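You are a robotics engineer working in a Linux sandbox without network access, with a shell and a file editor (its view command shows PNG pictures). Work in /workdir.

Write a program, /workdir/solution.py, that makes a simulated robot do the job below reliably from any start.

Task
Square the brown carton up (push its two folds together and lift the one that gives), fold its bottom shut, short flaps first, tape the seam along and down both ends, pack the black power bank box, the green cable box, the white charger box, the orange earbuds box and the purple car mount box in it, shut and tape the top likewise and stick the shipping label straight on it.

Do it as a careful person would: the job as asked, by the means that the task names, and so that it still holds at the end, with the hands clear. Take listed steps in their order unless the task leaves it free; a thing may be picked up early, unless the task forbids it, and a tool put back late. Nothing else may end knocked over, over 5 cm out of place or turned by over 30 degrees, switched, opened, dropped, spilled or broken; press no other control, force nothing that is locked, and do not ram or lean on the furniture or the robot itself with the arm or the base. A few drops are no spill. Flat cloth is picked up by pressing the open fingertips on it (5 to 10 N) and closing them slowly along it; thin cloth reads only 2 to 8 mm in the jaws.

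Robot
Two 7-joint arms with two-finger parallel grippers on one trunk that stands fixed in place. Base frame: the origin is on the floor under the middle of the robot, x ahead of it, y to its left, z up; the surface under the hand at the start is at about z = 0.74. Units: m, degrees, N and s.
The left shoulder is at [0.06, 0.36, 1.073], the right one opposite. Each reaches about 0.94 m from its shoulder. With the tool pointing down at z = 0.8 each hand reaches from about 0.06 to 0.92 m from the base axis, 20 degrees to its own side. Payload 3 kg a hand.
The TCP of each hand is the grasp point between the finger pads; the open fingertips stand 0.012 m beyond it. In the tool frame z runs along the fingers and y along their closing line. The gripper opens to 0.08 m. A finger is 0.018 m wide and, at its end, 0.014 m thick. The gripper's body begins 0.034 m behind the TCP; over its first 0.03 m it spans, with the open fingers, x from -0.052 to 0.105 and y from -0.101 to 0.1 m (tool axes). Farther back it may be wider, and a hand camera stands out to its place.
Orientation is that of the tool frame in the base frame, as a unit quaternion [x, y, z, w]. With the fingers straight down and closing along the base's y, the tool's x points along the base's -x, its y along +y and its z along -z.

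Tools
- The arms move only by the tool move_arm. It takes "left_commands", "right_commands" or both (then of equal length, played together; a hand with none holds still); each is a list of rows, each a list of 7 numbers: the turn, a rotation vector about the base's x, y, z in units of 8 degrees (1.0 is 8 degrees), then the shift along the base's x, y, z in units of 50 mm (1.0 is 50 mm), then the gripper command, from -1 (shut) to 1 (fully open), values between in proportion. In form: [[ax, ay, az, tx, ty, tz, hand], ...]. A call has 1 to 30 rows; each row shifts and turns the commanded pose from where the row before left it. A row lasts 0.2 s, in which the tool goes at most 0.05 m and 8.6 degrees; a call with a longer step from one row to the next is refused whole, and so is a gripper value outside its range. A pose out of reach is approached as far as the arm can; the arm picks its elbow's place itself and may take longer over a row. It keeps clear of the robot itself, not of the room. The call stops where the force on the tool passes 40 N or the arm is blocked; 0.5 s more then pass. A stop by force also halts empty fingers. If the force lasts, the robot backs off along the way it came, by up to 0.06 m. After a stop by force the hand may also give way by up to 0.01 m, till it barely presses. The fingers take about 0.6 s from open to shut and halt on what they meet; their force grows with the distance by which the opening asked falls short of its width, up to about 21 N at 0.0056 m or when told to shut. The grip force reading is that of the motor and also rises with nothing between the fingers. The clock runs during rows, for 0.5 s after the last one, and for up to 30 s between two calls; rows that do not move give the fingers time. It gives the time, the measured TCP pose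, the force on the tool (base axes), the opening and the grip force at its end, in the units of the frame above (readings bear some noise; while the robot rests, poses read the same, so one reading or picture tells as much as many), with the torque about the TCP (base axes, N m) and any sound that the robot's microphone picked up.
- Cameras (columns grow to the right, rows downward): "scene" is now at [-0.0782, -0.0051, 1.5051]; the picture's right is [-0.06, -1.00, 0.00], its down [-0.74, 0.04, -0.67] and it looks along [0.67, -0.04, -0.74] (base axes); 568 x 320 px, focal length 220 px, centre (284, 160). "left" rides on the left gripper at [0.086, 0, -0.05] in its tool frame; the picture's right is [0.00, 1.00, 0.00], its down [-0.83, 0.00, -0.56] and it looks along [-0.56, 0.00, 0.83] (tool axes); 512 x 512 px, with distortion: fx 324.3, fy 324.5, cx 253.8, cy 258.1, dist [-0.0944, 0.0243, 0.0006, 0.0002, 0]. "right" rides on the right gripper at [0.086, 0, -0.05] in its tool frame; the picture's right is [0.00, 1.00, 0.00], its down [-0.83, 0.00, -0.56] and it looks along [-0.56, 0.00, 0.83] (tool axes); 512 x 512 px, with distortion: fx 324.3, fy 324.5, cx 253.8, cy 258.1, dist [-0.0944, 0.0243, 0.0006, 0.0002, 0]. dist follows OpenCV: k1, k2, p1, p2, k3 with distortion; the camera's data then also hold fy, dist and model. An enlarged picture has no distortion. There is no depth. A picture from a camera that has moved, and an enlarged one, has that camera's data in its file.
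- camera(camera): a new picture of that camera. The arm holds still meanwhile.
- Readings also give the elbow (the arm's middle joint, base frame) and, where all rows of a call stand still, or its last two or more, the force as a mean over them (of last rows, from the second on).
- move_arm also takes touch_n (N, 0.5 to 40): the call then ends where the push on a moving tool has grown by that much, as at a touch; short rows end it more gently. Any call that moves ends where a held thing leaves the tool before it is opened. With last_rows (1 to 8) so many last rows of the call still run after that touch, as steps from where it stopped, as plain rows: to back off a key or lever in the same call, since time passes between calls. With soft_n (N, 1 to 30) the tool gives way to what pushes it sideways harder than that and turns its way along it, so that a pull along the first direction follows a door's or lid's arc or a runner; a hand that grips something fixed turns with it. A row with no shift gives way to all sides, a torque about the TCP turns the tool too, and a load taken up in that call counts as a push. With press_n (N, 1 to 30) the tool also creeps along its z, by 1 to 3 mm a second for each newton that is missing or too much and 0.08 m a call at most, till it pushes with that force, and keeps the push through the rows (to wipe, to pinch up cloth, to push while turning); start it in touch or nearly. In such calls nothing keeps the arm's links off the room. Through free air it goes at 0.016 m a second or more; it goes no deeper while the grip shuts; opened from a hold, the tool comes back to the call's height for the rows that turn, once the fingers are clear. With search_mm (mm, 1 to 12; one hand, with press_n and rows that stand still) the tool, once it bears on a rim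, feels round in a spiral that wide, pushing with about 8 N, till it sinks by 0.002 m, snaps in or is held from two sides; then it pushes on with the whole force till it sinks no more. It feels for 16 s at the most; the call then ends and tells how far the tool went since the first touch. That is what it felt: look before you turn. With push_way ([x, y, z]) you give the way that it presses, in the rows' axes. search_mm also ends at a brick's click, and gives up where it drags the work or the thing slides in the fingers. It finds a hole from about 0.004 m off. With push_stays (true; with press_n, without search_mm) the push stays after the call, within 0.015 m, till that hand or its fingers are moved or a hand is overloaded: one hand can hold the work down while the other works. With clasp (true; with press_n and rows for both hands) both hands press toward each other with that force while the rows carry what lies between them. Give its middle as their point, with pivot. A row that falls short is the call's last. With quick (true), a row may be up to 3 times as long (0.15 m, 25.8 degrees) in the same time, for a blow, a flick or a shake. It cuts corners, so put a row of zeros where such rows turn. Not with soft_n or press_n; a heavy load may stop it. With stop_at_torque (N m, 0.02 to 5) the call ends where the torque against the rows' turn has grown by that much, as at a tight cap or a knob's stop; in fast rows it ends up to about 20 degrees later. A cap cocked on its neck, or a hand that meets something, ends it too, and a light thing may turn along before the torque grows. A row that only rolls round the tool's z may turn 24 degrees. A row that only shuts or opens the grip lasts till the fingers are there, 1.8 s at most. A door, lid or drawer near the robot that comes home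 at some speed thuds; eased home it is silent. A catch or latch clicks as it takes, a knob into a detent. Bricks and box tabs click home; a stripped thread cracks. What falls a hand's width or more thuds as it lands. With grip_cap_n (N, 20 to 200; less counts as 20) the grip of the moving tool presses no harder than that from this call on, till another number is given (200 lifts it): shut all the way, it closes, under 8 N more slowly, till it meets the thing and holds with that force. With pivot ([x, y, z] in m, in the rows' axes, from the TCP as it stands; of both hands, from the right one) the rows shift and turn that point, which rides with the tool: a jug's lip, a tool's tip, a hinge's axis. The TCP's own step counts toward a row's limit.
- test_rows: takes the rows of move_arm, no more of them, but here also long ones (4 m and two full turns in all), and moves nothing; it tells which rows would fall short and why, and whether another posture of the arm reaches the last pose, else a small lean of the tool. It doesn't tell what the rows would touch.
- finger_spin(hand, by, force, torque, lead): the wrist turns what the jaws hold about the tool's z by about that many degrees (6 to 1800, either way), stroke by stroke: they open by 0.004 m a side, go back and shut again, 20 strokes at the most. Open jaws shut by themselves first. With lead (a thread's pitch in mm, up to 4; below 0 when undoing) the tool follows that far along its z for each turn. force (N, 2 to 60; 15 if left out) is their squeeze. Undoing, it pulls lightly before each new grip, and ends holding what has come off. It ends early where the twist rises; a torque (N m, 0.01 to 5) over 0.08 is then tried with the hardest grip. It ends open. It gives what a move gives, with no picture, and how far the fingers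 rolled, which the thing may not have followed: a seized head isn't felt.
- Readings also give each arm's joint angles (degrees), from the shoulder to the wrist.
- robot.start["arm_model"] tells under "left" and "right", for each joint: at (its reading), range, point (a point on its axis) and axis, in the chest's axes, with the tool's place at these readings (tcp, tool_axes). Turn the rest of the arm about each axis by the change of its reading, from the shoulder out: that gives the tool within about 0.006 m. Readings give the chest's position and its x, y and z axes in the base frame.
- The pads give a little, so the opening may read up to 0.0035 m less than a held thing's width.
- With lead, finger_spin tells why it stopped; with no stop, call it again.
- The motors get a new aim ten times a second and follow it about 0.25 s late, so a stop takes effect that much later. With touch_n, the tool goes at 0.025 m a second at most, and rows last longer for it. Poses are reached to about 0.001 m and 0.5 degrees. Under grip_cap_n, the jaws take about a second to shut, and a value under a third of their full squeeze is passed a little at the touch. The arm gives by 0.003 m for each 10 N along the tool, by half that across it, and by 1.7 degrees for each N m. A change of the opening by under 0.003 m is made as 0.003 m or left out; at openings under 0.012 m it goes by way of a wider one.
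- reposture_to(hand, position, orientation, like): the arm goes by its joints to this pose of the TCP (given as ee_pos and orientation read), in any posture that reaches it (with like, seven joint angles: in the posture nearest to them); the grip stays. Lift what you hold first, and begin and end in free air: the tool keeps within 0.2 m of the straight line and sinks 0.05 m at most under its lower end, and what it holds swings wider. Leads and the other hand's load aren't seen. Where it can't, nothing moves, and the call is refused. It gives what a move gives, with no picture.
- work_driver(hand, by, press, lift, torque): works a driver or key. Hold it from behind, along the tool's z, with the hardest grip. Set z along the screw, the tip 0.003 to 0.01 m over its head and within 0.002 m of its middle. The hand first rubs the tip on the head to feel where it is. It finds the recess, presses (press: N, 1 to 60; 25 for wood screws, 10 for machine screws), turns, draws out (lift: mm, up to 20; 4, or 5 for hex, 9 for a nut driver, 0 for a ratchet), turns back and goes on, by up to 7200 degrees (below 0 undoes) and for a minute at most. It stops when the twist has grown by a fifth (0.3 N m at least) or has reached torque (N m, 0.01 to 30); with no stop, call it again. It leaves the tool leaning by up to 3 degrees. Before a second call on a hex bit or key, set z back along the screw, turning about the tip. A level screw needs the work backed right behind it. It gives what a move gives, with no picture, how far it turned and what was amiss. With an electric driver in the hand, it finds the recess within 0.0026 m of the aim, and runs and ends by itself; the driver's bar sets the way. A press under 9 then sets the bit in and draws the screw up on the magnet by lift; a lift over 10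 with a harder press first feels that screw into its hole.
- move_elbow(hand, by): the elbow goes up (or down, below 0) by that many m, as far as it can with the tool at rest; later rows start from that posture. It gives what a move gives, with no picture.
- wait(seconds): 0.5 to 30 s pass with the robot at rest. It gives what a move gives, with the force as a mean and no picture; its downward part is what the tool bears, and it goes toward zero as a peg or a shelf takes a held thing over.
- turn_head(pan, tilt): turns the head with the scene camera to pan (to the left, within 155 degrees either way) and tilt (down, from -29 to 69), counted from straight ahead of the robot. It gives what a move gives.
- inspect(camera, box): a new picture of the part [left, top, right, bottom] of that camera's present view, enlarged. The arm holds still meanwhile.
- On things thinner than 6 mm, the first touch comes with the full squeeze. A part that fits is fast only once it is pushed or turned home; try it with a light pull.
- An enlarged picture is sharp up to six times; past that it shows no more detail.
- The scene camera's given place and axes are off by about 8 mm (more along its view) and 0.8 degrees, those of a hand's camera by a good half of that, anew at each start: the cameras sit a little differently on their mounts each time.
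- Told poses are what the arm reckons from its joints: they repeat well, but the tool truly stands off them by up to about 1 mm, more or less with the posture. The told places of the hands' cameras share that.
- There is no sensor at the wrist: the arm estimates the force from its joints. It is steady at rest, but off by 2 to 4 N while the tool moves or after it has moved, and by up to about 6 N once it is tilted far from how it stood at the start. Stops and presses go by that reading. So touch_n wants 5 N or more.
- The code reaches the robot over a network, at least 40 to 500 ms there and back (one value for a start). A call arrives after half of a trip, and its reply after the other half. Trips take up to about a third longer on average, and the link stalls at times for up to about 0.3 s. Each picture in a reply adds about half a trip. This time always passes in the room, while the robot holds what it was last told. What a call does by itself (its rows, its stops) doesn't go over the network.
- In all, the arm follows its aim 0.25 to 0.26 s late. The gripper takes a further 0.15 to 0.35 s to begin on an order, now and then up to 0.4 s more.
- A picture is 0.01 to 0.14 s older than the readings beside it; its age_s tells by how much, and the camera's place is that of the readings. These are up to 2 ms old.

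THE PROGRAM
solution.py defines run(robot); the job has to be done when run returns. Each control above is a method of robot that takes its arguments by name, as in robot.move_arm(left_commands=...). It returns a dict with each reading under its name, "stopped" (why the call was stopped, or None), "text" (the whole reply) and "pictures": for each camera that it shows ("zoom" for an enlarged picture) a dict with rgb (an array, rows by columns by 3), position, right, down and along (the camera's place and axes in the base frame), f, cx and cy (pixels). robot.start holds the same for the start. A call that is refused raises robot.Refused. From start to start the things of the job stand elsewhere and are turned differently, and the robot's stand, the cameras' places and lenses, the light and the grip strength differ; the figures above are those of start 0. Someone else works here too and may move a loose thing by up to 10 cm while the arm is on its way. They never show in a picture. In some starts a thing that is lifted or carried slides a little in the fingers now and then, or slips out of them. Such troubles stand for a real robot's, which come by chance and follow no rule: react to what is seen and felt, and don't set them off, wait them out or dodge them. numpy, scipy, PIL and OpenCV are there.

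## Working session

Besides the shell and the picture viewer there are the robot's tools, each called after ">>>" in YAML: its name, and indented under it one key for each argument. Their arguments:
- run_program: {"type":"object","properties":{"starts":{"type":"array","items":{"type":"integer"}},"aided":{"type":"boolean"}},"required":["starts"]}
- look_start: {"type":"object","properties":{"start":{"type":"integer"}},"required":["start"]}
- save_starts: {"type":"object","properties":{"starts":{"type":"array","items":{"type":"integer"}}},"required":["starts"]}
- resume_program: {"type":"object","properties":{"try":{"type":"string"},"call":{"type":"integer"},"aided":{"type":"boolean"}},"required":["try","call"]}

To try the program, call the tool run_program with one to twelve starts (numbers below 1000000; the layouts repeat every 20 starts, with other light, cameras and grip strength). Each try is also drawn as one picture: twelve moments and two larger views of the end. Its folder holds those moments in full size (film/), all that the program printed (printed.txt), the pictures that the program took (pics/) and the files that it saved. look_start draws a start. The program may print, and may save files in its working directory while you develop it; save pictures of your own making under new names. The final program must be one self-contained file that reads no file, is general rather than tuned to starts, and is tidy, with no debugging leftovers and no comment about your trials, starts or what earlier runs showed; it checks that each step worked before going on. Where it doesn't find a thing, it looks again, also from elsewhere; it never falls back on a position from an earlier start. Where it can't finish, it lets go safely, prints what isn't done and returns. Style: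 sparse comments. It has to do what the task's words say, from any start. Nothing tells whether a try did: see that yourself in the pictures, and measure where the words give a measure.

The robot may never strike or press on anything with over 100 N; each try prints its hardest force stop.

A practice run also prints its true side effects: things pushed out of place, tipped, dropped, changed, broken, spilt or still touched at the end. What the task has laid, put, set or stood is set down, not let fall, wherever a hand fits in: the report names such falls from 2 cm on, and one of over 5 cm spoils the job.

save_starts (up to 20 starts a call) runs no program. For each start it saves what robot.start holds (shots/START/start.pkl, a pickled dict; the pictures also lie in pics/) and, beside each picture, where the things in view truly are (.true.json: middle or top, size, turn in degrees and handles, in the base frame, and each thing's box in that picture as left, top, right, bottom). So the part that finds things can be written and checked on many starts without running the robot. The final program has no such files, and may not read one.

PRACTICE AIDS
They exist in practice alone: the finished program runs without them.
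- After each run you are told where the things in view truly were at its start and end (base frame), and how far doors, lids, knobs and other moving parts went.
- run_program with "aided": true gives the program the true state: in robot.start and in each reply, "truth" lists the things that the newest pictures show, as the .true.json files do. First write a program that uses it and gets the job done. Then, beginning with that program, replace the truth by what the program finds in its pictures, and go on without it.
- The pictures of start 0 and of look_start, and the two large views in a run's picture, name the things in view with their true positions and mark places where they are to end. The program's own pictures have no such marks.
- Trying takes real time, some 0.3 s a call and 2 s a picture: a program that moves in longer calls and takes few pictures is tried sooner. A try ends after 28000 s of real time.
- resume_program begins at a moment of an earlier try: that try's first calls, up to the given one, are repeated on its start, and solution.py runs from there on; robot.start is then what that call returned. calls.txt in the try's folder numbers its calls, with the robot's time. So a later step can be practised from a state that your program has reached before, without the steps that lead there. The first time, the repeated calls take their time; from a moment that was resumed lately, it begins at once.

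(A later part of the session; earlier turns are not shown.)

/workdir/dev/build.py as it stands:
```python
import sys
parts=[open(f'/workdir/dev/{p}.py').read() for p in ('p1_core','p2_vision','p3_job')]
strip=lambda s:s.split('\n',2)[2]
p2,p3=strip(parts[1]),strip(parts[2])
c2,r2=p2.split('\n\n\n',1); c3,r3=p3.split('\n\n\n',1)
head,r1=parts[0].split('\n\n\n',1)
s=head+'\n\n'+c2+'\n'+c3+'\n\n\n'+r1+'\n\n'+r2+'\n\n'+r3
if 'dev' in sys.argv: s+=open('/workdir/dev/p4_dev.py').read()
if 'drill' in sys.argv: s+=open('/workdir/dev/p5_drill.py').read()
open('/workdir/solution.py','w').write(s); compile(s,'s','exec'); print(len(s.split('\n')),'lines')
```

```bash
cd /workdir; sed -n 1,380p dev/p3_job.py
```

```text
from p2_vision import *

SKEW = -10  # the carton's turn while it is folded, packed and taped at its far end
PITCH = 27  # the lean of the hand that packs
# for each box: the hand's roll when it lets go, the height of what it is laid on, and how far under its top it is held
STOWAGE = dict(black=(22, 0, 0.003), green=(-18, 0.008, 0), white=(0, -0.003, 0.003), orange=(22, 0.028, 0.003), purple=(0, 0.03, 0.003))


def persist(step, recover, tries=3):
    for trial in range(tries):
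        try:
            if trial:
                recover()
            return step()
        except Stuck as why:
            if trial == tries - 1:
                raise
            print(f'Trying again: {why}')


class Job(Eyes):
    def __init__(self, robot):
        super().__init__(robot)
        self.taken, self.mark = {}, np.zeros(6)

    def local(self, T, d):
        return shifted(T, self.K[:3, :3] @ d)

    def squeeze(self, across):
        return (self.load('left') - self.load('right')) @ across / 2

    def station(self, z):
        """Where the carton is worked on: clear of the leaflet, and with its far end in reach."""
        return flat(min(self.edge + 0.12, 0.58) - 0.015 * (z < TABLE + 0.12), self.lane, z, SKEW)

    def step_back(self, *expected):
        self.withdraw(*HANDS)
        self.see_carton(*expected)

    def seize(self, h, thing, hold, opening, over):
        """Hovers over a thing, makes sure of its place and shuts the hand on it."""
        tried = pose()
        for trial in range(6):
            grasp = hold(thing.place)
            self.go(**{h: shifted(grasp, 0.078 * Z)}, over=over, grip={h: opening})
            if close(hold(self.find(thing, h)), grasp, 0.03, 15) and close(self.cmd[h], grasp, 0.1, 15):
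                grasp = hold(thing.place)
                self.one(h, shifted(grasp, 0.05 * Z), speed=0.1, rest=1)
                if self.feel(h, grasp, 9 + 2 * trial) > 0.007:
                    opening = max(opening - 0.01, thing.size[0] + 0.014)
                elif close(grasp, tried, 0.004, 3) or self.is_still_there(thing, h):
                    self.move(grip={h: 0}, rest=4, grip_cap_n=200)
                    if self.holds(h, thing.size[0]):
                        return grasp
                    self.grip(**{h: opening}, rest=2)
                self.one(h, shifted(grasp, 0.078 * Z), speed=0.1)
                tried = grasp
        raise Stuck(f'the hand does not get round the {thing.name}')

    def put_back(self, h):
        """Sets what a hand holds down where it was taken."""
        spot = self.taken.pop(h)
        self.feel(h, raised(self.cmd[h], 1.0), 20)
        self.go(**{h: shifted(spot, 0.04 * Z)}, over=1.0)
        self.feel(h, spot, 9)
        self.grip(**{h: self.gap(h) + 0.02}, rest=2)

    def let_go(self):
        for h in list(self.taken):
            with suppress(Stuck):
                self.put_back(h)
        for step in (self.return_gun, partial(self.park, 'right'), partial(self.withdraw, 'left')):
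            with suppress(Stuck):
                step()

    # ---- squaring up

    def centre_blank(self):
        def press(s, C, z):
            return C @ pose([0, -0.075 + s * 0.12, z + 0.0235 - 0.0015 * s], aim(-Z, s * Y))

        goal = flat(self.edge + 0.13, self.bound - 0.148, TABLE, 0)
        self.go(*[press(s, self.blank.place, 0.1) for s in SIDES], over=0.95, grip=dict(left=0.04, right=0.04))
        for trial in range(5):
            C = self.see(self.blank, *HANDS, half=0.22)
            if close(C, goal, 0.005 + 0.002 * trial, 2):
                return
            self.pairs(press, (C, 0.1), (C, 0.012), speed=0.15, free=True)
            self.pairs(press, (C, -0.003), speed=0.04, rest=2)
            self.pairs(press, *[(between(C, goal, t), -0.003) for t in (0.25, 0.5, 0.75, 1)], speed=0.06, rest=1)
            self.pairs(press, (goal, 0.1), free=True)
            self.blank.place = goal
        raise Stuck('the flat carton does not slide to a free place')

    def open_blank(self):
        self.centre_blank()
        C, tight = self.blank.place, -0.001

        def folds(s, opened, rolled, slid=0, out=0, up=0):
            """A finger's side on one of the two folds, while the tube opens and rolls over its right fold."""
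            if s > 0:
                p = [0, 0.218 * cosd(rolled), 0.218 * sind(rolled) + 0.004]
                tilt, deep = max(0, opened - rolled - 37), 0.0095
            else:
                p = [0, -0.149 * cosd(opened - rolled), 0.149 * sind(opened - rolled) + 0.003]
                tilt = np.interp(opened, [10, 30], [-6, 0]) + max(0, rolled - 35)
                deep = np.interp(opened, [14, 45], [0.0115, 0.006])
            p = np.add(p, [-0.01, -0.108 + 0.127 * slid + s * (out + tight * (opened < 65)), up])
            return C @ pose(p, turn(X, -s * tilt) @ aim(-Z, s * Y)) @ pose([0.009, 0, -deep])

        self.pairs(folds, (0, 0, 0, 0.01, 0.07), (0, 0, 0, 0.01, 0.012), speed=0.15, free=True)
        self.pairs(folds, (0, 0, 0, 0.01), (0, 0), speed=0.03, rest=2)
        while (lack := 8.5 - self.squeeze(C[:3, 1])) > 1.2 and tight > -0.006:
            tight -= min(lack / 2700, 0.002)
            self.pairs(folds, (0, 0), speed=0.03, rest=2)
        self.pairs(folds, (8, 8), (14, 11), (22, 13), speed=0.04, rest=2)
        for step in ((30, 15), (38, 17), (45, 19), (53, 22), (60, 24)):
            if self.squeeze(C[:3, 1]) < 4:
                raise Stuck('the fingers slid off the folds')
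            self.pairs(folds, step, speed=0.02, rest=2)
        self.pairs(folds, (70, 27), (80, 30), (90, 34), (98, 38, 0.1), (106, 43, 0.2), (114, 48, 0.3), (122, 53, 0.4),
                   (130, 57, 0.5), (134, 60, 0.5), speed=0.065, rest=20)
        self.pairs(folds, (125, 63, 0.6), (115, 67, 0.7), (105, 71, 0.85), (96, 74, 1), (88, 76, 1), speed=0.07, rest=1)
        self.move(shifted(self.cmd['left'], 0.05 * Y), shifted(self.cmd['right'], -0.03 * Y), speed=0.04)
        self.move(shifted(self.cmd['left'], [0, 0.04, 0.02]), shifted(self.cmd['right'], [0, -0.01, 0.14]), free=True)
        return self.see_tube(C @ pose([0, -0.061, END]))

    @staticmethod
    def clasp(s, frame, grasp, out):
        """A hand whose fingertips meet a long wall."""
        x, z, roll, pitch = grasp
        return frame @ pose([x, s * (SIDE + out), z], turn(Y, roll) @ turn(X, s * pitch) @ aim(-s * Y, Z)) @ TIP

    def tumble(self, begin, end, grasp, reach, lift):
        """Clasps the carton and turns it a quarter round its short axis, top away from the robot."""
        def way(t):
            T = between(begin, end, t)
            T[2, 3] = TABLE + reach[0] * cosd(90 * t) + reach[1] * sind(90 * t) + lift
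            return T @ pose(R=turn(Y, 90 * t))

        self.pairs(self.clasp, (begin, grasp, 0.022), speed=0.1, free=True)
        self.pairs(self.clasp, (begin, grasp, 0.004), speed=0.05)
        for out in (-0.005, -0.007, -0.009):
            self.pairs(self.clasp, (begin, grasp, out), speed=0.02, rest=2)
            if self.squeeze(begin[:3, 1]) > 6:
                break
        else:
            raise Stuck('the carton is not between the hands')
        final = end @ pose(R=turn(Y, 90))
        self.pairs(self.clasp, *[(way(t), grasp, out) for t in np.linspace(0, 1, 13)], speed=0.1, rest=1)
        self.pairs(self.clasp, (final, grasp, out), speed=0.03, rest=2)
        self.pairs(self.clasp, (final, grasp, 0.035), speed=0.04, free=True)

    def leave_folds(self):
        for h, s in zip(HANDS, SIDES):
            self.feel(h, shifted(self.tcp(h), s * 0.02 * Y), 20)
        self.withdraw(*HANDS)

    def square_up(self):
        tube, grasp = persist(self.open_blank, self.leave_folds), (-0.005, 0.045, -90, 0)
        near = [self.clasp(1, tube, grasp, 0.11), self.clasp(-1, tube, grasp, 0.03)]
        self.move(*[[shifted(T, 0.05 * Z), T] for T in near], grip=dict(left=0.06, right=0.06))
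        end = self.station(TABLE + 0.127)
        self.tumble(tube, end, grasp, (END, 0.127), 0.015)
        self.K, self.flaps = end @ pose(0.05 * Z), [0, 0, 0, 0]
        self.see_carton()

    # ---- folding

    def fold_shorts(self):
        def hand(s, x, z):
            lean = about(np.array([-s * (x - 0.047), 0, z]), Y, -7 if s > 0 else 2)
            return self.K @ lean @ pose([-s * x, 0, z], aim(-Z, s * Y)) @ TIP

        self.go(*[hand(s, 0.142, 0.103) for s in SIDES], over=self.K[2, 3] + 0.143, grip=dict(left=0, right=0))
        self.pairs(hand, (0.142, 0.06), (0.131, 0.06), speed=0.1)
        for gap in (0.03, 0.055, 0.08):
            self.grip(left=gap, right=gap)
        self.pairs(hand, (0.121, 0.044), (0.116, 0.029), (0.116, 0.009), (0.12, 0.001), (0.127, -0.004), (0.127, -0.018),
                   speed=0.06, rest=12)
        self.pairs(hand, (0.127, 0.1))
        self.move(*[self.local(self.cmd[h], [s * 0.06, s * 0.17, 0.02]) for h, s in zip(HANDS, SIDES)], free=True)
        self.see_carton(*self.flaps[:2], 64, 64)
        if min(self.flaps[2:]) < 45:
            raise Stuck('a short flap stays up')

    def fold_longs(self):
        """Ends with the left hand holding both long flaps down."""
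        def tips(z):
            return self.K @ pose([0, 0.04, z], aim(-Z, Y)) @ TIP

        def right(a, lift=0, r=0.0725):
            off = np.interp(a, [35, 50, 60, 70, 80, 90], [0, 0.002, 0.0036, 0.006, 0.007, 0.003])
            tilt = np.interp(a, [0, 35, 50, 60, 70, 80, 90], [12, 34, 38, 42, 45, 48, 50])
            p = [0.085, r * sind(a) - off * cosd(a) - HINGE, r * cosd(a) + off * sind(a) + lift]
            return self.K @ pose(p, aim([0, sind(tilt), -cosd(tilt)], -Y)) @ TIP

        def left(a, lift=0):
            r = np.interp(a, [50, 90], [0.0725, 0.077])
            return self.K @ pose([-0.07, HINGE - r * sind(a), r * cosd(a) + lift], DOWN) @ TIP

        rest = self.flaps[1] - 1
        self.go(self.local(tips(0.12), 0.13 * Y), self.local(right(rest, 0.05), -0.1 * Y), grip=dict(left=0.08, right=0))
        if rest < 30:
            # the short flaps have to be held level while the first long one passes over their edges
            self.move(tips(0.1), right(rest, 0.03), free=True)
            self.move([tips(0.04), tips(-0.007)], speed=0.08, rest=2)
            self.move(right=[right(a) for a in np.linspace(rest, 35, 9)], speed=0.04, rest=1)
            self.move([tips(0.01), self.local(tips(0.1), [-0.04, 0.003, 0]), self.local(tips(0.1), [-0.06, 0.12, 0.01])])
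        else:
            self.move(right=right(rest, 0.03), free=True)
        self.move(right=[right(a) for a in np.linspace(max(rest, 40), 90, 11)] + [right(90, r=0.066)], speed=0.05, rest=1)
        self.go(self.local(left(self.flaps[0], 0.035), 0.1 * Y), grip=dict(left=0))
        self.move(left(self.flaps[0], 0.035), free=True)
        self.see_carton(self.flaps[0], 90, 90, 90)
        rest = self.flaps[0]
        self.move([left(rest, 0.015)] + [left(a) for a in np.linspace(rest, 84, 13)] + [left(90, 0.002)], speed=0.045, rest=1)
        self.grip(left=0.02, rest=2)
        self.cmd['left'] = self.tcp('left')
        self.bear('left', left(90, 0.001), -Z, 10)
        self.move(right=[self.local(self.cmd['right'], d) for d in ([0, -0.02, 0.03], [0, -0.15, 0.09])], speed=0.15, free=True)
        self.see_carton(90, 90)
        if min(self.flaps[:2]) < 75:
            raise Stuck('a long flap stays up')

    def shut_longs(self):
        persist(self.fold_longs, partial(self.step_back, 55, 55))

    def shut_bottom(self):
        persist(self.fold_shorts, self.step_back)
        self.shut_longs()

    def shut_top(self):
        persist(self.fold_shorts, self.step_back)
        persist(self.unsplay, self.step_back)
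        self.shut_longs()

    # ---- taping

    def rolling(self, x, z, lean, twist=0, frame=None, droop=None):
        """The TCP for a roller at x, z, a handle that leans toward +x, and a gun that has twisted so far in the jaws."""
        R = np.column_stack([-Z, X, -Y]) @ turn(Z, -lean)
        G = (self.K if frame is None else frame) @ pose([x, 0, z], R) @ pose(-ROLLER)
        return G @ about(self.held, Z, -twist) @ self.in_hand(droop)

    def carry(self, goal):
        """Brings the gun to a pose, low over the table."""
        gun = pieces_of([solid for sag in (0, 20) for solid in gun_model(inv(self.in_hand(self.droop + sag)))])
        body = pieces_of([block(pose(), (-0.05, 0.03), (-0.103, 0.103), (-0.11, -0.034)), disc(pose(), 0, 0, 0.035, (-0.28, -0.2))])
        way = [shifted(T, Z * max(0, TABLE + 0.02 - at(T, gun)[..., 2].min(), TABLE + 0.095 - at(T, body)[..., 2].min()))
               for T in self.swing('right', goal, 0)[1:-1]]
        self.move(right=way, free=True, grip_cap_n=200)

    def on_gun(self, G, roll, droop):
        return G @ pose(self.held, turn(X, roll) @ self.in_hand(droop)[:3, :3])

    def room(self, T, *others):
        """How far the right hand at T stays from what stands round it."""
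        hand = pieces_of(hand_model(T, 0.055) + [block(T, (-0.052, 0.11), (-0.02, 0.02), (-0.085, -0.044))])
        carton, feeder = slab(self.K, (2 * SIDE, 2 * END, 0.2)), slab(self.label.place @ pose(0.026 * X), (0.118, 0.12, 0.08))
        leaflet = block(pose([self.edge + 0.42, 0, TABLE], turn(Y, 15)), (0, 0.1), (-0.5, 0.5), (0, 0.28))
        things = [carton, feeder, leaflet, *hand_model(self.tcp('left'), self.gap('left')), *others]
        return min(clearance(hand, things), hand[..., 2].min() - TABLE)

    def roomiest(self, poses, *others):
        """The first of these poses that the right hand reaches with room to spare, else the one with the most room."""
        ranked = sorted(poses, key=lambda T: -min(self.room(T, *others), 0.004))
        return next(filter(self.arms['right'].reaches, ranked[:15]), ranked[0])

    def hold_gun(self, G):
        """The grasp for taping; where the gun lies badly for that, any that gets round its handle."""
        usual, roll = self.on_gun(G, -10, -9), Gun.roll(G)
        if not roll and self.room(usual) > -0.005 and self.arms['right'].reaches(usual):
            return usual
        ways = product((0, 180), (-0.045, -0.07, -0.095, -0.12), (0, 0.01), (0, 20, -25), (0, -12, 12))
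        return self.roomiest([G @ pose([u, -0.0165, 0], turn(X, -roll)) @ pose(up * Z, turn(X, lean) @ turn(Y, -droop) @ turn(Z, side) @ DOWN)
                              for side, u, up, droop, lean in ways], *gun_model(G)[1:])

    def right_gun(self, G, grasp):
        """Drags a fallen gun toward its place, tips it toward its proper side and lets it go."""
        middle, roll = at(G, [0, -0.0165, 0]), Gun.roll(G)
        swerve = np.clip((yaw_of(self.gun.home) - yaw_of(G) + 180) % 360 - 180, -30, 30)
        drags = [shifted(about(middle, Z, swerve * k) @ grasp, (self.gun.home[:3, 3] - middle) * [t, t, 0] + 0.008 * Z)
                 for t, k in product((1, 0.5), (1, -1, 0))]
        with suppress(Stuck):
            T = self.roomiest(drags)
            self.move(right=[shifted(grasp, 0.008 * Z), T], speed=0.05, spin=20)
            if roll:
                axis = (T @ inv(grasp) @ G)[:3, 0] * [1, 1, 0]
                T = self.roomiest([shifted(about(T[:3, 3], axis, tip) @ T, up * Z) for up in np.arange(0.04, 0.17, 0.015)
                                   for tip in ((100, -100) if abs(roll) > 90 else (-0.6 * roll,))])
                self.move(right=[raised(self.cmd['right'], T[2, 3]), T], speed=0.08, spin=25)
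        self.gun.place = self.cmd['right'] @ inv(grasp) @ G
        self.grip(right=0.07, rest=4)
        self.feel('right', self.cmd['right'] @ pose(-0.06 * Z), 20)
        self.park('right')

    def lift_gun(self):
        self.held, self.droop = np.array([-0.033, -0.0165, 0.001]), -9
        for _ in range(5):
            grasp, G = self.seize('right', self.gun, self.hold_gun, 0.055, 0.95), self.gun.place
            if close(grasp, self.on_gun(G, -10, -9), 0.001, 1):
                self.move(right=shifted(self.on_gun(G, 0, -9), 0.08 * Z), speed=0.06, rest=1)
                if not close(G, self.gun.home, 0.12, 40):
                    self.go(right=shifted(self.on_gun(self.gun.home, 0, -9), 0.1 * Z), over=1.0)
                return
            self.right_gun(G, grasp)
            self.find(self.gun, 'right')
        raise Stuck('the tape gun cannot be picked up')

    def take_gun(self):
        self.park('right')
        self.lift_gun()
        spot = flat(np.clip(self.gun.home[0, 3], 0.52, 0.6), self.gun.home[1, 3] - 0.02, TABLE, -45)

        def stand(z, droop):
            return self.rolling(0, 0, -10, frame=spot @ pose(z * Z, turn(X, -22)), droop=droop)

        self.carry(stand(0.06, 0))
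        self.see_held_gun()
        for _ in range(3):
            if self.droop < -4:
                break
            # the gun sags in the jaws: stand it on its roller and turn the hand back
            self.move(right=stand(0.032, self.droop), speed=0.1, free=True)
            self.bear('right', stand(0.018, self.droop), -Z, 8)
            pressed = self.cmd['right'] @ inv(stand(0, self.droop))
            self.move(right=pressed @ stand(0, -8), spin=25, rest=2, grip_cap_n=22)
            self.move(right=stand(0.06, -8), speed=0.06, free=True, grip_cap_n=200)
            self.droop = -9
            self.see_held_gun()
        self.carry(self.local(self.rolling(END + 0.026, -0.04, 45), -0.14 * Y))
        self.see_held_gun()
        if self.held[0] < -0.053:
            raise Stuck('the tape gun has slid in the jaws')

    def return_gun(self):
        if not self.holds('right', 0.022):
            return self.withdraw('right')
        spot = raised(shifted(self.on_gun(self.gun.home, -5, 0), 0.005 * Z), TABLE + 0.039)
        if at(inv(self.K), self.cmd['right'][:3, 3])[1] > -0.1:
            self.feel('right', self.local(self.cmd['right'], 0.015 * turn(Y, self.mark[2]) @ Z), 25)
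            self.move(right=raised(self.cmd['right'], self.K[2, 3] + 0.22), grip_cap_n=200)
            self.move(right=self.local(self.cmd['right'], [0.1 * (self.mark[0] < 0), -0.15, 0.03]))
        self.carry(shifted(spot, 0.08 * Z))
        self.move(right=shifted(spot, 0.04 * Z), speed=0.1, rest=1)
        self.feel('right', spot, 15)
        self.gun.place = self.gun.home
        self.grip(right=0.05, rest=3)
        self.move(right=shifted(spot, 0.1 * Z), speed=0.1, free=True)

    def stow_gun(self):
        """Sees to it that the gun lies where it was, also after it has slipped from the hand."""
        for _ in range(5):
            with suppress(Stuck):
                self.return_gun()
                if close(self.find(self.gun, 'right'), self.gun.home, 0.02, 12):
                    return self.park('right')
                self.lift_gun()
        print('The tape gun is not back in its place.')
        self.park('right')

    def track(self, *marks, speed=0.035):
        """Leads the roller through marks: x and z on the carton, its normal there, lean, twist and clearance."""
        way = []
        for mark in marks:
            a, b = self.mark, np.r_[mark, [0] * (6 - len(mark))]
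            n = int(max(abs(b - a)[2] / 15, abs(b - a)[3] / 5)) + 1
            for x, z, normal, lean, twist, clear in np.linspace(a, b, n + 1)[1:]:
                way.append(self.rolling(x + (0.01 + clear) * sind(normal), z + (0.01 + clear) * cosd(normal), lean, twist))
            self.mark = b
        self.move(right=way, speed=speed, spin=26, rest=2)
        return self.heard

    def twist(self):
        return max(0, self.gap('right') - self.slack) / 0.00031

    def hear_tape(self, heard, part):
        """Tape rips off the roll, except where some lies already."""
        if 'rip' not in heard and part not in self.laid:
```

```bash
cd /workdir; sed -n 381,720p dev/p3_job.py
```

```text
            raise Stuck(f'no tape comes off on the {part}')
        self.laid.add(part)

    def tape_far_end(self):
        self.mark = np.array([END, -0.058, 90, 45, 0, 0.016])
        start = self.rolling(END + 0.026, -0.058, 45)
        self.move(right=[raised(start, self.cmd['right'][2, 3]), start], speed=0.12, free=True, grip_cap_n=22)
        self.slack = self.gap('right')
        for twist in np.arange(2, 9):
            self.track((END, -0.058, 90, 45, twist))
            if self.twist() > 1:
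                break
        for _ in range(3):
            twist += 1.5
            if self.track((END, -0.04, 90, 45, twist)).strip().endswith('rip'):
                break
            self.track((END, -0.058, 90, 45, twist + 1))
        self.hear_tape(self.heard + self.track((END, TOP, 90, 40, twist + 2.5)), 'far wall')
        self.track((END, TOP, 90, 35, twist + 2.5, 0.002), (END, TOP, 30, 25, 2, 0.012), (END - 0.007, TOP, 0, 25, 0, 0.014))
        self.settle('right')
        self.see_held_gun()
        twist = self.twist()
        self.track((END - 0.007, TOP, 0, 25, twist, 0.012), (END - 0.007, TOP, 0, 25, twist, -0.002))
        heard = self.track((END - 0.025, TOP, 0, 25, -2, -0.001)) + self.track((0.03, TOP, 0, 22, -3.5))
        self.track((0.03, TOP, 0, 22, -3.5, 0.004), (0.036, TOP, 0, 20, 0, 0.012))
        self.hear_tape(heard, 'flaps')

    def press_seam(self, x=-0.07):
        hold = self.K @ pose([x, 0, 0], DOWN) @ TIP
        self.go(shifted(hold, 0.014 * Z))
        self.move(grip=dict(left=0.06), rest=2, free=True)
        self.bear('left', hold, -Z, 12)

    def slide(self, goal, *hands):
        """Drags the carton by the left hand's press on it."""
        way = [between(self.K, goal, t) @ inv(self.K) for t in (0.33, 0.67, 1)]
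        self.move(**{h: [T @ self.cmd[h] for T in way] for h in hands}, speed=0.06, rest=2)
        self.K = goal

    def side_press(self, z):
        return self.K @ pose([0, 0.06, z + 0.005], aim([0, -sind(25), -cosd(25)], Y)) @ TIP

    def make_room(self):
        """Slides the half-taped carton away from the trunk and moves the left hand off the seam."""
        self.press_seam()
        self.slide(flat(min(0.62, self.edge + 0.275), min(0.07, self.bound - 0.12), self.K[2, 3], 0), *HANDS)
        self.move([shifted(self.cmd['left'], 0.04 * Z), self.local(self.cmd['left'], [0, 0.13, 0.04])])
        self.go(self.local(self.side_press(0.04), [-0.03, 0.07, 0]), grip=dict(left=0.07))
        self.see_carton()
        self.move(self.side_press(0.015), speed=0.12, free=True)
        self.bear('left', self.side_press(0), -Z, 14)
        self.settle('right')
        self.see_held_gun()

    def tape_near_end(self):
        self.track((0.05, TOP, 0, 22, 0, 0.012), (0.05, TOP, 0, 22, -2.5))
        self.track((-0.095, TOP, 0, 25, -4))
        self.track((-END, TOP, 0, 22, -4.3), (-END, TOP, -45, 8, -5.3), (-END, TOP, -90, -8, -6.3))
        heard = self.track((-END, -0.005, -90, -22, -7), (-END, -0.012, -90, -38, -7.7))
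        heard += self.track((-END, -0.022, -90, -60, -8.7), (-END, -0.032, -90, -66, -9.7))
        if 'rip' not in heard:
            # the tape has lost the wall at the corner: roll it on again
            self.track((-END, -0.032, -90, -76, -11), (-END, -0.012, -90, -76, -11.5))
            self.track((-END, -0.032, -90, -72, -12))
        self.track((-END, -0.06, -90, -62, -12))
        for lean in (-52, -47, -43, -39, -35):
            if 'snap' in self.track((-END, -0.06, -90, lean, -12)):
                break
        self.move(right=[self.rolling(-0.15, -0.055, -40, -6), self.rolling(-0.15, 0.04, -35, -6)], speed=0.1, free=True, grip_cap_n=200)
        self.mark[2] = 0

    def begin_seam(self):
        if not close(self.K, self.station(self.K[2, 3]), 0.03, 8):
            self.slide(self.station(self.K[2, 3]), 'left')
            self.see_carton()
        self.take_gun()
        self.tape_far_end()

    def start_over(self):
        self.return_gun()
        self.park('right')
        self.see_carton()
        if self.load('left')[2] < 4 or abs(at(inv(self.K), self.tcp('left')[:3, 3])[1]) > 0.012:
            self.step_back(55, 55)
            self.shut_longs()

    def fetch_back(self):
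        """Drags the shut carton to the station by its far half, since a pull at the near end would tip it."""
        for _ in range(3):
            if not close(self.K, self.station(self.K[2, 3]), 0.012, 4):
                self.press_seam(0.05)
                self.slide(self.station(self.K[2, 3]), 'left')
                self.move(shifted(self.cmd['left'], 0.04 * Z))
                self.see_carton()
        self.press_seam()

    def seal(self):
        """Tapes the seam that the left hand holds shut; does it over if the tape does not show all along."""
        self.laid = set()
        for trial in range(3):
            persist(self.begin_seam, self.start_over, 7)
            try:
                self.make_room()
                self.tape_near_end()
            except Stuck as why:
                print(f'Taping was cut short: {why}')
            self.stow_gun()
            self.withdraw('left')
            shut, spots = self.see_tape()
            if all(spots):
                return
            if trial < 2:
                (self.fetch_back if shut else self.shut_longs)()
        raise Stuck('the tape does not lie all along the seam')

    # ---- packing

    def flip(self):
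        def stand_on_end():
            begin, grasp = self.K @ pose(-0.05 * Z), (-0.06, 0.008, -20, 0)
            self.go(*[self.clasp(s, begin, grasp, 0.05) for s in SIDES], over=1.0, grip=dict(left=0.06, right=0.06))
            self.tumble(begin, middle, grasp, (0.127, END), 0.012)

        middle, end = flat(self.edge + 0.2, self.lane, TABLE + END, 0), self.station(TABLE + 0.0525)
        persist(stand_on_end, self.step_back)
        self.pairs(self.clasp, *[(middle, (-0.06 * t, 0.06 - 0.01 * t, 70 - 160 * t, 8 * t), 0.035) for t in np.linspace(0, 1, 5)])
        self.tumble(middle, end, (-0.06, 0.05, -90, 8), (END, 0.0525), 0.012)
        self.move(*[self.local(self.cmd[h], [0, s * 0.03, 0.15]) for h, s in zip(HANDS, SIDES)], free=True)
        self.K, self.flaps = end @ pose(0.0505 * Z), [0, 0, 0, 0]
        self.see_carton()
        persist(self.splay, partial(self.step_back, -20, -20))

    def splay(self):
        def hand(s, a, lift=0):
            r, tilt = 0.062, np.interp(a, [-18, 0, 40], [17, 10, 0])
            p = [0, s * (0.068 + r * sind(a) - 0.002 * cosd(a)), r * cosd(a) + 0.002 * sind(a) + lift]
            return self.K @ pose(p, turn(X, -s * tilt) @ aim(-Z, s * Y)) @ TIP

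        self.go(*[hand(s, -18, 0.045) for s in SIDES], over=0.98, grip=dict(left=0.06, right=0.06))
        self.pairs(hand, (-18,), speed=0.1)
        self.pairs(hand, *[(a,) for a in range(-10, 71, 10)], speed=0.05, rest=5)
        self.pairs(hand, (35, 0.01), (30, 0.07), speed=0.1)
        self.park(*HANDS)
        self.see_carton(-34, -34)
        if max(self.flaps[:2]) > -22:
            raise Stuck('a long flap stays in the way')

    def in_carton(self, roll, z):
        return self.K @ pose([0.064 * sind(roll), 0.018, z - 0.095], turn(Y, -roll) @ turn(X, PITCH) @ aim(-Z, Y))

    def sort_out(self, box):
        """Pushes a box over that has landed on a narrow side, or drags one that lies hemmed in back to where it was."""
        scan = self.scan('left', box.place[:3, 3])
        B, score, stance = max(((*stance.within(*scan), stance) for stance in [box, *box.tipped()]), key=lambda f: f[1])
        top = pose(box.take(B, score)[:3, 3], aim(-Z, Y)) @ TIP
        if stance is not box:
            way = B[:3, 1] * np.sign(B[:3, 1] @ (self.mat.place - B)[:3, 3])
            self.go(shifted(top, 0.03 * Z - 0.04 * way), over=0.985, grip=dict(left=0))
            self.move([shifted(top, k * way - 0.007 * Z) for k in (-0.04, 0.01)], speed=0.04)
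            box.place = shifted(B, way * stance.size[2] * 0.8 - Z * (stance.size[2] - box.size[2]))
        elif box.on_mat(B) and not close(B, box.home, 0.01, 180):
            self.go(shifted(top, 0.015 * Z), over=0.985, grip=dict(left=0))
            self.bear('left', top, -Z, 6)
            self.move(shifted(self.cmd['left'], (box.home - B)[:3, 3]), speed=0.04, rest=1)
            box.place = pose(box.home[:3, 3], B[:3, :3])
        self.move(raised(self.cmd['left'], 0.985), free=True)

    def fetch(self, box):
        far = 1 if box.place[0, 3] > 0.6 else -1

        def hold(B):
            B = B @ flat(0, 0, -STOWAGE[box.colour][2], 180 * (B[0, 0] < 0))
            ways = [B @ pose(R=turn(Y, -s * PITCH) @ aim(-Z, s * X)) for s in (far, -far)]
            return next(filter(self.arms['left'].reaches, ways), ways[0])

        def take():
            self.go(raised(hold(box.place), 0.985), over=0.985, grip=dict(left=0.08))
            return self.seize('left', box, hold, 0.08, 0)

        self.taken['left'] = grasp = persist(take, partial(self.sort_out, box))
        self.move(shifted(grasp, 0.03 * Z), speed=0.08)
        self.go(self.local(self.in_carton(0, 0.25), 0.2 * Y), over=0.985)
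        self.straighten('left', 25)

    def stow(self, box):
        (width, _, height), (roll, level, deep), known = box.size, STOWAGE[box.colour], (self.K, self.flaps)
        self.move(self.in_carton(0, 0.23), free=True)
        with suppress(Stuck):
            self.see_carton(hands=['left'])
        if close(known[0], self.K, 0.007, 3):
            self.K, self.flaps = known  # the box in the hand makes this look the rougher one
        if not self.holds('left', width):
            raise Stuck(f'the {box.name} has left the hand')
        z = level + (height - deep) * cosd(roll) + width / 2 * abs(sind(roll))
        self.move([self.in_carton(0, 0.23), self.in_carton(0, z + 0.045)], speed=0.12)
        self.move([self.in_carton(roll * k, z + 0.045 - 0.025 * k) for k in (0.33, 0.67, 1)], speed=0.05, spin=25, rest=1)
        if self.feel('left', self.in_carton(roll, z), 7) > 0.016:
            raise Stuck(f'something is in the way of the {box.name}')
        self.grip(left=0.08 if roll else width + 0.012, rest=1)
        self.taken.clear()
        if roll:
            self.move([self.in_carton(roll * k, level + height + 0.033) for k in (1, 0.5, 0)], speed=0.06, spin=25)
            self.push_aside(box)
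        else:
            self.move(self.in_carton(0, 0.23), speed=0.15, free=True)

    def push_aside(self, box):
        """The hand's body keeps it from the end walls, so opening jaws push a box there."""
        roll, level, _ = STOWAGE[box.colour]
        back, low = -np.sign(roll) * 10, level + 0.03 if level > 0.02 else 0.027
        self.grip(left=0)
        self.move([self.in_carton(back, level + box.size[2] + 0.025), self.in_carton(back, low), self.in_carton(0, low)], speed=0.05)
        for gap in (0.022, 0.044, 0.066):
            self.grip(left=gap)
        self.move(self.in_carton(0, 0.23), grip=dict(left=0.05), speed=0.15, free=True)

    def regrip(self, box):
        """Takes up a box that has slipped into the middle of the carton; one that lies off the middle is pushed on."""
        level = 0.031 if STOWAGE[box.colour][1] > 0.02 else -0.003
        self.move(self.in_carton(0, level + box.size[2] + 0.04), grip=dict(left=0.08), speed=0.12, free=True)
        if self.feel('left', self.in_carton(0, level + box.size[2]), 7) < 0.007:
            self.grip(left=0, rest=4)
        self.move(self.in_carton(0, level + box.size[2] + 0.04), speed=0.06)
        if not self.holds('left', box.size[0]):
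            self.push_aside(box)

    def pack(self, box):
        for _ in range(6):
            try:
                if not self.holds('left', box.size[0]):
                    self.fetch(box)
                self.stow(box)
                if self.sees_inside(box):
                    return
            except Stuck as why:
                print(f'Packing was cut short: {why}')
                if self.after_mishap(box):
                    return
        raise Stuck(f'the {box.name} is not in the carton')

    def after_mishap(self, box):
        """Gets ready for another go at a box; tells if it has got into the carton all the same."""
        self.feel('left', raised(self.cmd['left'], 0.985), 30)
        if self.holds('left', box.size[0]):
            self.go(self.local(self.in_carton(0, 0.25), 0.2 * Y))
            self.see_carton()
            return False
        self.taken.clear()
        self.go(self.in_carton(0, 0.23), over=0.985, grip=dict(left=0.05))
        if not self.sees_inside(box):
            return False
        if STOWAGE[box.colour][0]:
            with suppress(Stuck):
                self.regrip(box)
            self.move(raised(self.cmd['left'], self.in_carton(0, 0.23)[2, 3]), speed=0.15, free=True)
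        return not self.holds('left', box.size[0])

    def unsplay(self):
        def hand(s, y, z):
            return self.K @ pose([0, s * y, z], turn(X, -s * 10) @ aim(-Z, s * Y)) @ TIP

        self.go(*[hand(s, 0.15, 0.1) for s in SIDES], over=0.98, grip=dict(left=0.06, right=0.06))
        self.pairs(hand, (0.15, 0.048), (0.135, 0.048), speed=0.1)
        self.pairs(hand, (0.088, 0.05), (0.079, 0.05), speed=0.04, rest=5)
        self.pairs(hand, (0.12, 0.05), (0.13, 0.12), speed=0.1, free=True)
        self.see_carton(-7, -7)

    # ---- labelling

    @staticmethod
    def pinch(frame, y, z, pitch):
        return frame @ pose([-0.05, y, z], aim([0, cosd(pitch), -sind(pitch)], -X))

    def take_label(self):
        self.move(right=pose([0.45, -0.5, 1.1], DOWN), grip=dict(right=0.04))
        L = self.see(self.label, 'right', half=0.12)
        self.repose('right', self.pinch(L, -0.08, 0.12, 35), [-40, 20, 0, 120, 35, 90, -70])
        self.move(right=self.pinch(L, -0.08, 0.001, 35), free=True)
        L = self.see(self.label, 'right', half=0.12)
        self.move(right=[self.pinch(L, -0.08, 0.001, 35), self.pinch(L, -0.031, 0.001, 35), self.pinch(L, -0.031, 0.011, 31)],
                  speed=0.04, rest=1)
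        self.move(grip=dict(right=0), rest=3, grip_cap_n=22)
        self.taken['right'] = self.cmd['right']
        self.move(right=self.pinch(L, -0.031, 0.06, 25), speed=0.04)
        self.move(right=self.pinch(L, -0.031, 0.14, 6), speed=0.1, rest=1)

    def stick_label(self):
        S = self.K @ pose([0, -0.036, TOP])

        def thumb(x, z):
            return S @ pose([x, 0, z], DOWN) @ TIP

        def offer():
            self.take_label()
            self.move(right=[self.pinch(S, -0.06, 0.11, 6), self.pinch(S, -0.031, 0.05, 6)], free=True)
            self.go(thumb(0.04, 0.11), over=0.98, grip=dict(left=0.04))
            return S @ inv(self.see_held_label(S))

        F = persist(offer, self.let_go)
        self.move(right=[self.pinch(F, -0.031, 0.05, 6), self.pinch(F, -0.031, 0.025, 6)], speed=0.03, rest=1)
        self.move(thumb(0.04, 0.012), speed=0.1)
        self.bear('left', thumb(0.04, 0), -Z, 8)
        down = at(inv(S), self.cmd['left'][:3, 3])[2] - 0.012
        self.taken.clear()
        self.move(right=self.pinch(F, -0.031, 0.031, 6), grip=dict(right=0.012), speed=0.01, rest=2)
        self.move(right=self.pinch(F, -0.065, 0.031, 6), speed=0.03, rest=1)
        self.move(right=self.pinch(F, -0.17, 0.1, 10))
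        for gap, spots in ((0.04, (0.046, 0.023, 0, -0.023, -0.046)), (0.012, (-0.046, -0.015, 0.015, 0.046))):
            self.move(shifted(self.cmd['left'], 0.012 * Z), speed=0.06)
            self.grip(left=gap)
            for x in spots:
                self.move([thumb(x, 0.01), thumb(x, down)], speed=0.05, rest=2)
                self.move(thumb(x, 0.01), speed=0.06)
        self.move(thumb(0.03, 0.16), grip=dict(left=0.08), free=True)
        self.see_stuck_label(S)
        self.park(*HANDS)

    def steps(self):
        return [('finding the things', self.survey), ('squaring the carton up', self.square_up),
                ('folding its bottom shut', self.shut_bottom), ('taping its bottom', self.seal), ('turning it upright', self.flip),
                *[(f'packing the {box.name}', partial(self.pack, box)) for box in self.boxes],
                ('folding its top shut', self.shut_top), ('taping its top', self.seal), ('sticking the label on', self.stick_label)]


def run(robot):
    job = Job(robot)
    steps = job.steps()
    while steps:
        try:
            steps[0][1]()
        except (Stuck, ValueError, cv2.error) as why:
            job.let_go()
            print(f'Stopped: {why}. Not done: {", ".join(what for what, _ in steps)}.')
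            return
        steps.pop(0)
    print('The carton is packed, taped and labelled.')
```

```bash
cd /workdir; cat dev/p1_core.py
```

```text
"""Squares up a flat carton, tapes its bottom, packs five boxes, tapes its top and labels it."""
from contextlib import suppress
from functools import lru_cache, partial
from itertools import combinations, product

import cv2
import numpy as np
from scipy.optimize import least_squares
from scipy.spatial.transform import Rotation

HANDS = ('left', 'right')
SIDES = (1, -1)
X, Y, Z = np.eye(3)
inv, norm = np.linalg.inv, np.linalg.norm


class Stuck(Exception):
    """A step did not work."""


def sind(degrees):
    return np.sin(np.radians(degrees))


def cosd(degrees):
    return np.cos(np.radians(degrees))


def unit(v):
    v = np.asarray(v, float)
    return v / norm(v, axis=-1, keepdims=True)


def turn(axis, degrees):
    return Rotation.from_rotvec(unit(axis) * np.radians(degrees)).as_matrix()


def rotvec(R):
    return Rotation.from_matrix(R).as_rotvec(degrees=True)


def pose(p=(0, 0, 0), R=np.eye(3)):
    T = np.eye(4)
    T[:3, :3], T[:3, 3] = R, p
    return T


def flat(x, y, z, yaw):
    return pose([x, y, z], turn(Z, yaw))


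def yaw_of(T):
    return np.degrees(np.arctan2(T[1, 0], T[0, 0]))


def aim(z, x):
    """Tool axes with the fingers along z and the camera's side toward x."""
    z = unit(z)
    x = unit(x - z * np.dot(x, z))
    return np.column_stack([x, np.cross(z, x), z])


def at(T, p):
    return np.asarray(p, float) @ T[:3, :3].T + T[:3, 3]


def shifted(T, d):
    return pose(T[:3, 3] + d, T[:3, :3])


def raised(T, z):
    return shifted(T, max(0, z - T[2, 3]) * Z)


def about(point, axis, degrees):
    R = turn(axis, degrees)
    return pose(point - R @ point, R)


def between(A, B, t):
    R = Rotation.from_rotvec(t * rotvec(B[:3, :3] @ A[:3, :3].T), degrees=True).as_matrix()
    return pose(A[:3, 3] + t * (B[:3, 3] - A[:3, 3]), R @ A[:3, :3])


def apart(A, B):
    """Distance and angle between two poses."""
    return norm(A[:3, 3] - B[:3, 3]), norm(rotvec(A[:3, :3] @ B[:3, :3].T))


def close(A, B, distance, angle):
    return np.less(apart(A, B), (distance, angle)).all()


DOWN = aim(-Z, -X)
TIP = pose(-0.012 * Z)  # the TCP as seen from the fingertips


class Arm:
    """Kinematics of one arm."""
    REST = np.array([0, 15, 15, 120, 20, 65, -45.])
    WEIGHT = np.array([1, 0.3, 1.5, 0.2, 0.35, 0.5, 0.1])

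    def __init__(self, model, chest):
        self.zero, self.range = np.array(model['at']), np.array(model['range'])
        self.points = at(chest, model['point'])
        self.axes = unit(model['axis']) @ chest[:3, :3].T
        self.tool = chest @ pose(model['tcp'], Rotation.from_matrix(np.array(model['tool_axes']).T).as_matrix())

    def chain(self, q):
        T, points, axes = np.eye(4), [], []
        for p, a, d in zip(self.points, self.axes, q - self.zero):
            points.append(at(T, p))
            axes.append(T[:3, :3] @ a)
            T = T @ about(p, a, d)
        return T @ self.tool, np.array(points), np.array(axes)

    def solve(self, goal, seed):
        q = np.array(seed, float)
        for _ in range(60):
            T, points, axes = self.chain(q)
            miss = np.r_[goal[:3, 3] - T[:3, 3], 0.2 * np.radians(rotvec(goal[:3, :3] @ T[:3, :3].T))]
            J = np.vstack([np.cross(axes, T[:3, 3] - points).T, 0.2 * axes.T])
            free = np.linalg.svd(J)[2][-1]
            step = J.T @ np.linalg.solve(J @ J.T + 2e-4 * np.eye(6), miss)
            step += 0.5 * free * (free @ (self.WEIGHT * np.radians(self.REST - q)))
            q = np.clip(q + np.degrees(step) * min(1, 0.4 / np.abs(step).max()), *(self.range + [3, -3]).T)
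            if np.abs(step).max() < 2e-3:
                break
        return q, norm(miss)

    def posture(self, goal):
        tries = [self.solve(goal, [0, 20, 20, 120, bend, 65, roll]) for bend in (10, 70) for roll in (-150, -45, 60)]
        return min(tries, key=lambda t: 1e7 * max(t[1] - 0.002, 0) + self.WEIGHT @ (t[0] - self.REST) ** 2)[0]

    def reaches(self, goal):
        return close(self.chain(self.posture(goal))[0], goal, 0.003, 1)


class Rig:
    """Leads both hands by poses instead of rows."""

    def __init__(self, robot):
        self.robot, self.now = robot, robot.start
        chest = pose(self.now['chest position'], np.array(self.now['chest axes']).T)
        self.arms = {h: Arm(self.now['arm_model'][h], chest) for h in HANDS}
        self.cmd, self.idle, self.heard = {}, {}, ''
        self.opening = {h: 0.08 for h in HANDS}
        self.settle(*HANDS)

    def call(self, name, **arguments):
        try:
            reply = getattr(self.robot, name)(**arguments)
        except self.robot.Refused as why:
            raise Stuck(f'{name} was refused ({why})')
        if 'left_ee_pos' in reply:
            self.now = reply
        return reply

    def tcp(self, h):
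        return pose(self.now[h + '_ee_pos'], Rotation.from_quat(self.now[h + '_orientation']).as_matrix())

    def joints(self, h):
        return np.array(self.now[h + '_joint angles'])

    def gap(self, h):
        return self.now[h + '_finger_gap']

    def holds(self, h, width):
        return self.opening[h] == 0 and abs(self.gap(h) - width) < 0.007

    def load(self, h):
        """The force on a hand, counted from its last rest in free air."""
        return np.array(self.now[h + '_contact_force']) - self.idle[h]

    def settle(self, *hands):
        for h in hands:
            self.cmd[h], self.idle[h] = self.tcp(h), np.array(self.now[h + '_contact_force'])

    def move(self, left=None, right=None, speed=0.22, spin=38, grip=None, rest=0, free=False, **options):
        """Plays a pose or a list of poses for each hand; free says that they end in free air."""
        ways = {h: w if isinstance(w, list) else [w] for h, w in zip(HANDS, (left, right)) if w is not None}
        self.opening.update(grip or {})
        for h in grip or {}:
            ways.setdefault(h, [self.cmd[h]])
        rows, last = {h: [] for h in ways}, {h: self.cmd[h] for h in ways}
        for i in range(max(map(len, ways.values()))):
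            goal = {h: w[min(i, len(w) - 1)] for h, w in ways.items()}
            n = int(np.ceil(max(max(d / speed, a / spin, 0.01) for d, a in (apart(goal[h], last[h]) for h in ways)) / 0.2 - 1e-6))
            for h in ways:
                step = np.r_[rotvec(goal[h][:3, :3] @ last[h][:3, :3].T) / 8, (goal[h] - last[h])[:3, 3] / 0.05]
                rows[h] += [(step / n).tolist()] * n
            last = goal
        rows = {h: [row + [self.opening[h] / 0.04 - 1] for row in rows[h] + [[0.0] * 6] * max(rest, free)] for h in ways}
        self.heard = ''
        for k in range(0, max(map(len, rows.values())), 30):
            reply = self.call('move_arm', **{h + '_commands': rows[h][k:k + 30] for h in ways}, **options)
            self.heard += f"{reply.get('heard') or ''} "
            trouble = reply['stopped'] or next((reply[key] for key in reply if 'out of reach' in key), None)
            if trouble:
                self.cmd.update({h: self.tcp(h) for h in ways})
                raise Stuck(trouble)
        self.cmd.update(last)
        if free:
            self.settle(*ways)

    def one(self, h, way, **options):
        self.move(**{h: way}, **options)

    def pairs(self, make, *way, **options):
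        self.move(*[[make(s, *w) for w in way] for s in SIDES], **options)

    def grip(self, rest=0, **openings):
        self.move(grip=openings, rest=rest)

    def swing(self, h, goal, over):
        """Poses up to a height, across while the wrist turns as its joints would, and down to the goal."""
        arm, a, b = self.arms[h], raised(self.cmd[h], over), raised(goal, over)
        q0, q1 = self.joints(h), arm.posture(goal)
        if apart(a, b)[1] < 30 and abs(q1 - q0)[6] < 60:
            return [a, between(a, b, 0.5), b, goal]
        across = [pose(between(a, b, t)[:3, 3], arm.chain(q0 + t * (q1 - q0))[0][:3, :3]) for t in np.arange(1, 6) / 6]
        return [a, *across, b, goal]

    def go(self, left=None, right=None, over=0, **options):
        self.move(*[None if T is None else self.swing(h, T, over) for h, T in zip(HANDS, (left, right))], free=True, **options)

    def repose(self, h, T, like):
        q = self.arms[h].solve(T, like)[0]
        self.call('reposture_to', hand=h, position=T[:3, 3].tolist(), like=q.tolist(),
                  orientation=Rotation.from_matrix(T[:3, :3]).as_quat().tolist())
        self.settle(h)

    def straighten(self, h, slack):
        """Brings an arm whose posture has drifted back to the plain one."""
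        plain = self.arms[h].posture(self.cmd[h])
        if np.abs(self.joints(h) - plain).max() > slack:
            self.repose(h, self.cmd[h], plain)

    def park(self, *hands):
        """Takes empty hands up and out to their sides."""
        homes = {h: pose([0.42, s * 0.38, 1.13], DOWN) for h, s in zip(HANDS, SIDES) if h in hands}
        try:
            self.go(**homes, over=1.06, speed=0.24)
        except Stuck:
            for h, T in homes.items():
                self.feel(h, raised(self.cmd[h], 1.08), 20)
                self.repose(h, T, self.arms[h].posture(T))
        for h in hands:
            self.straighten(h, 15)

    def withdraw(self, *hands):
        """Backs empty hands off whatever they touch and parks them."""
        for h in hands:
            self.feel(h, self.tcp(h) @ pose(-0.03 * Z), 20)
        self.park(*hands)

    def feel(self, h, T, force):
        """Goes slowly toward T and stops at a touch; gives how far it stayed short."""
        with suppress(Stuck):
            self.one(h, T, speed=0.06, touch_n=force)
        return apart(self.tcp(h), T)[0]

    def bear(self, h, T, way, force, most=0.009):
        """Goes to T and on along way till the hand presses with about that force."""
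        self.one(h, T, speed=0.05, rest=2)
        gone = 0
        while (lack := force + self.load(h) @ way) > 2:
            if gone >= most:
                raise Stuck(f'the {h} hand finds nothing to press on')
            gone += min(lack / 2800, 0.003)
            self.one(h, shifted(T, gone * way), speed=0.03, rest=2)
```

```bash
cd /workdir; python3 dev/build.py dev drill; wc -l solution.py
```

```text
1923 lines
1922 solution.py
```

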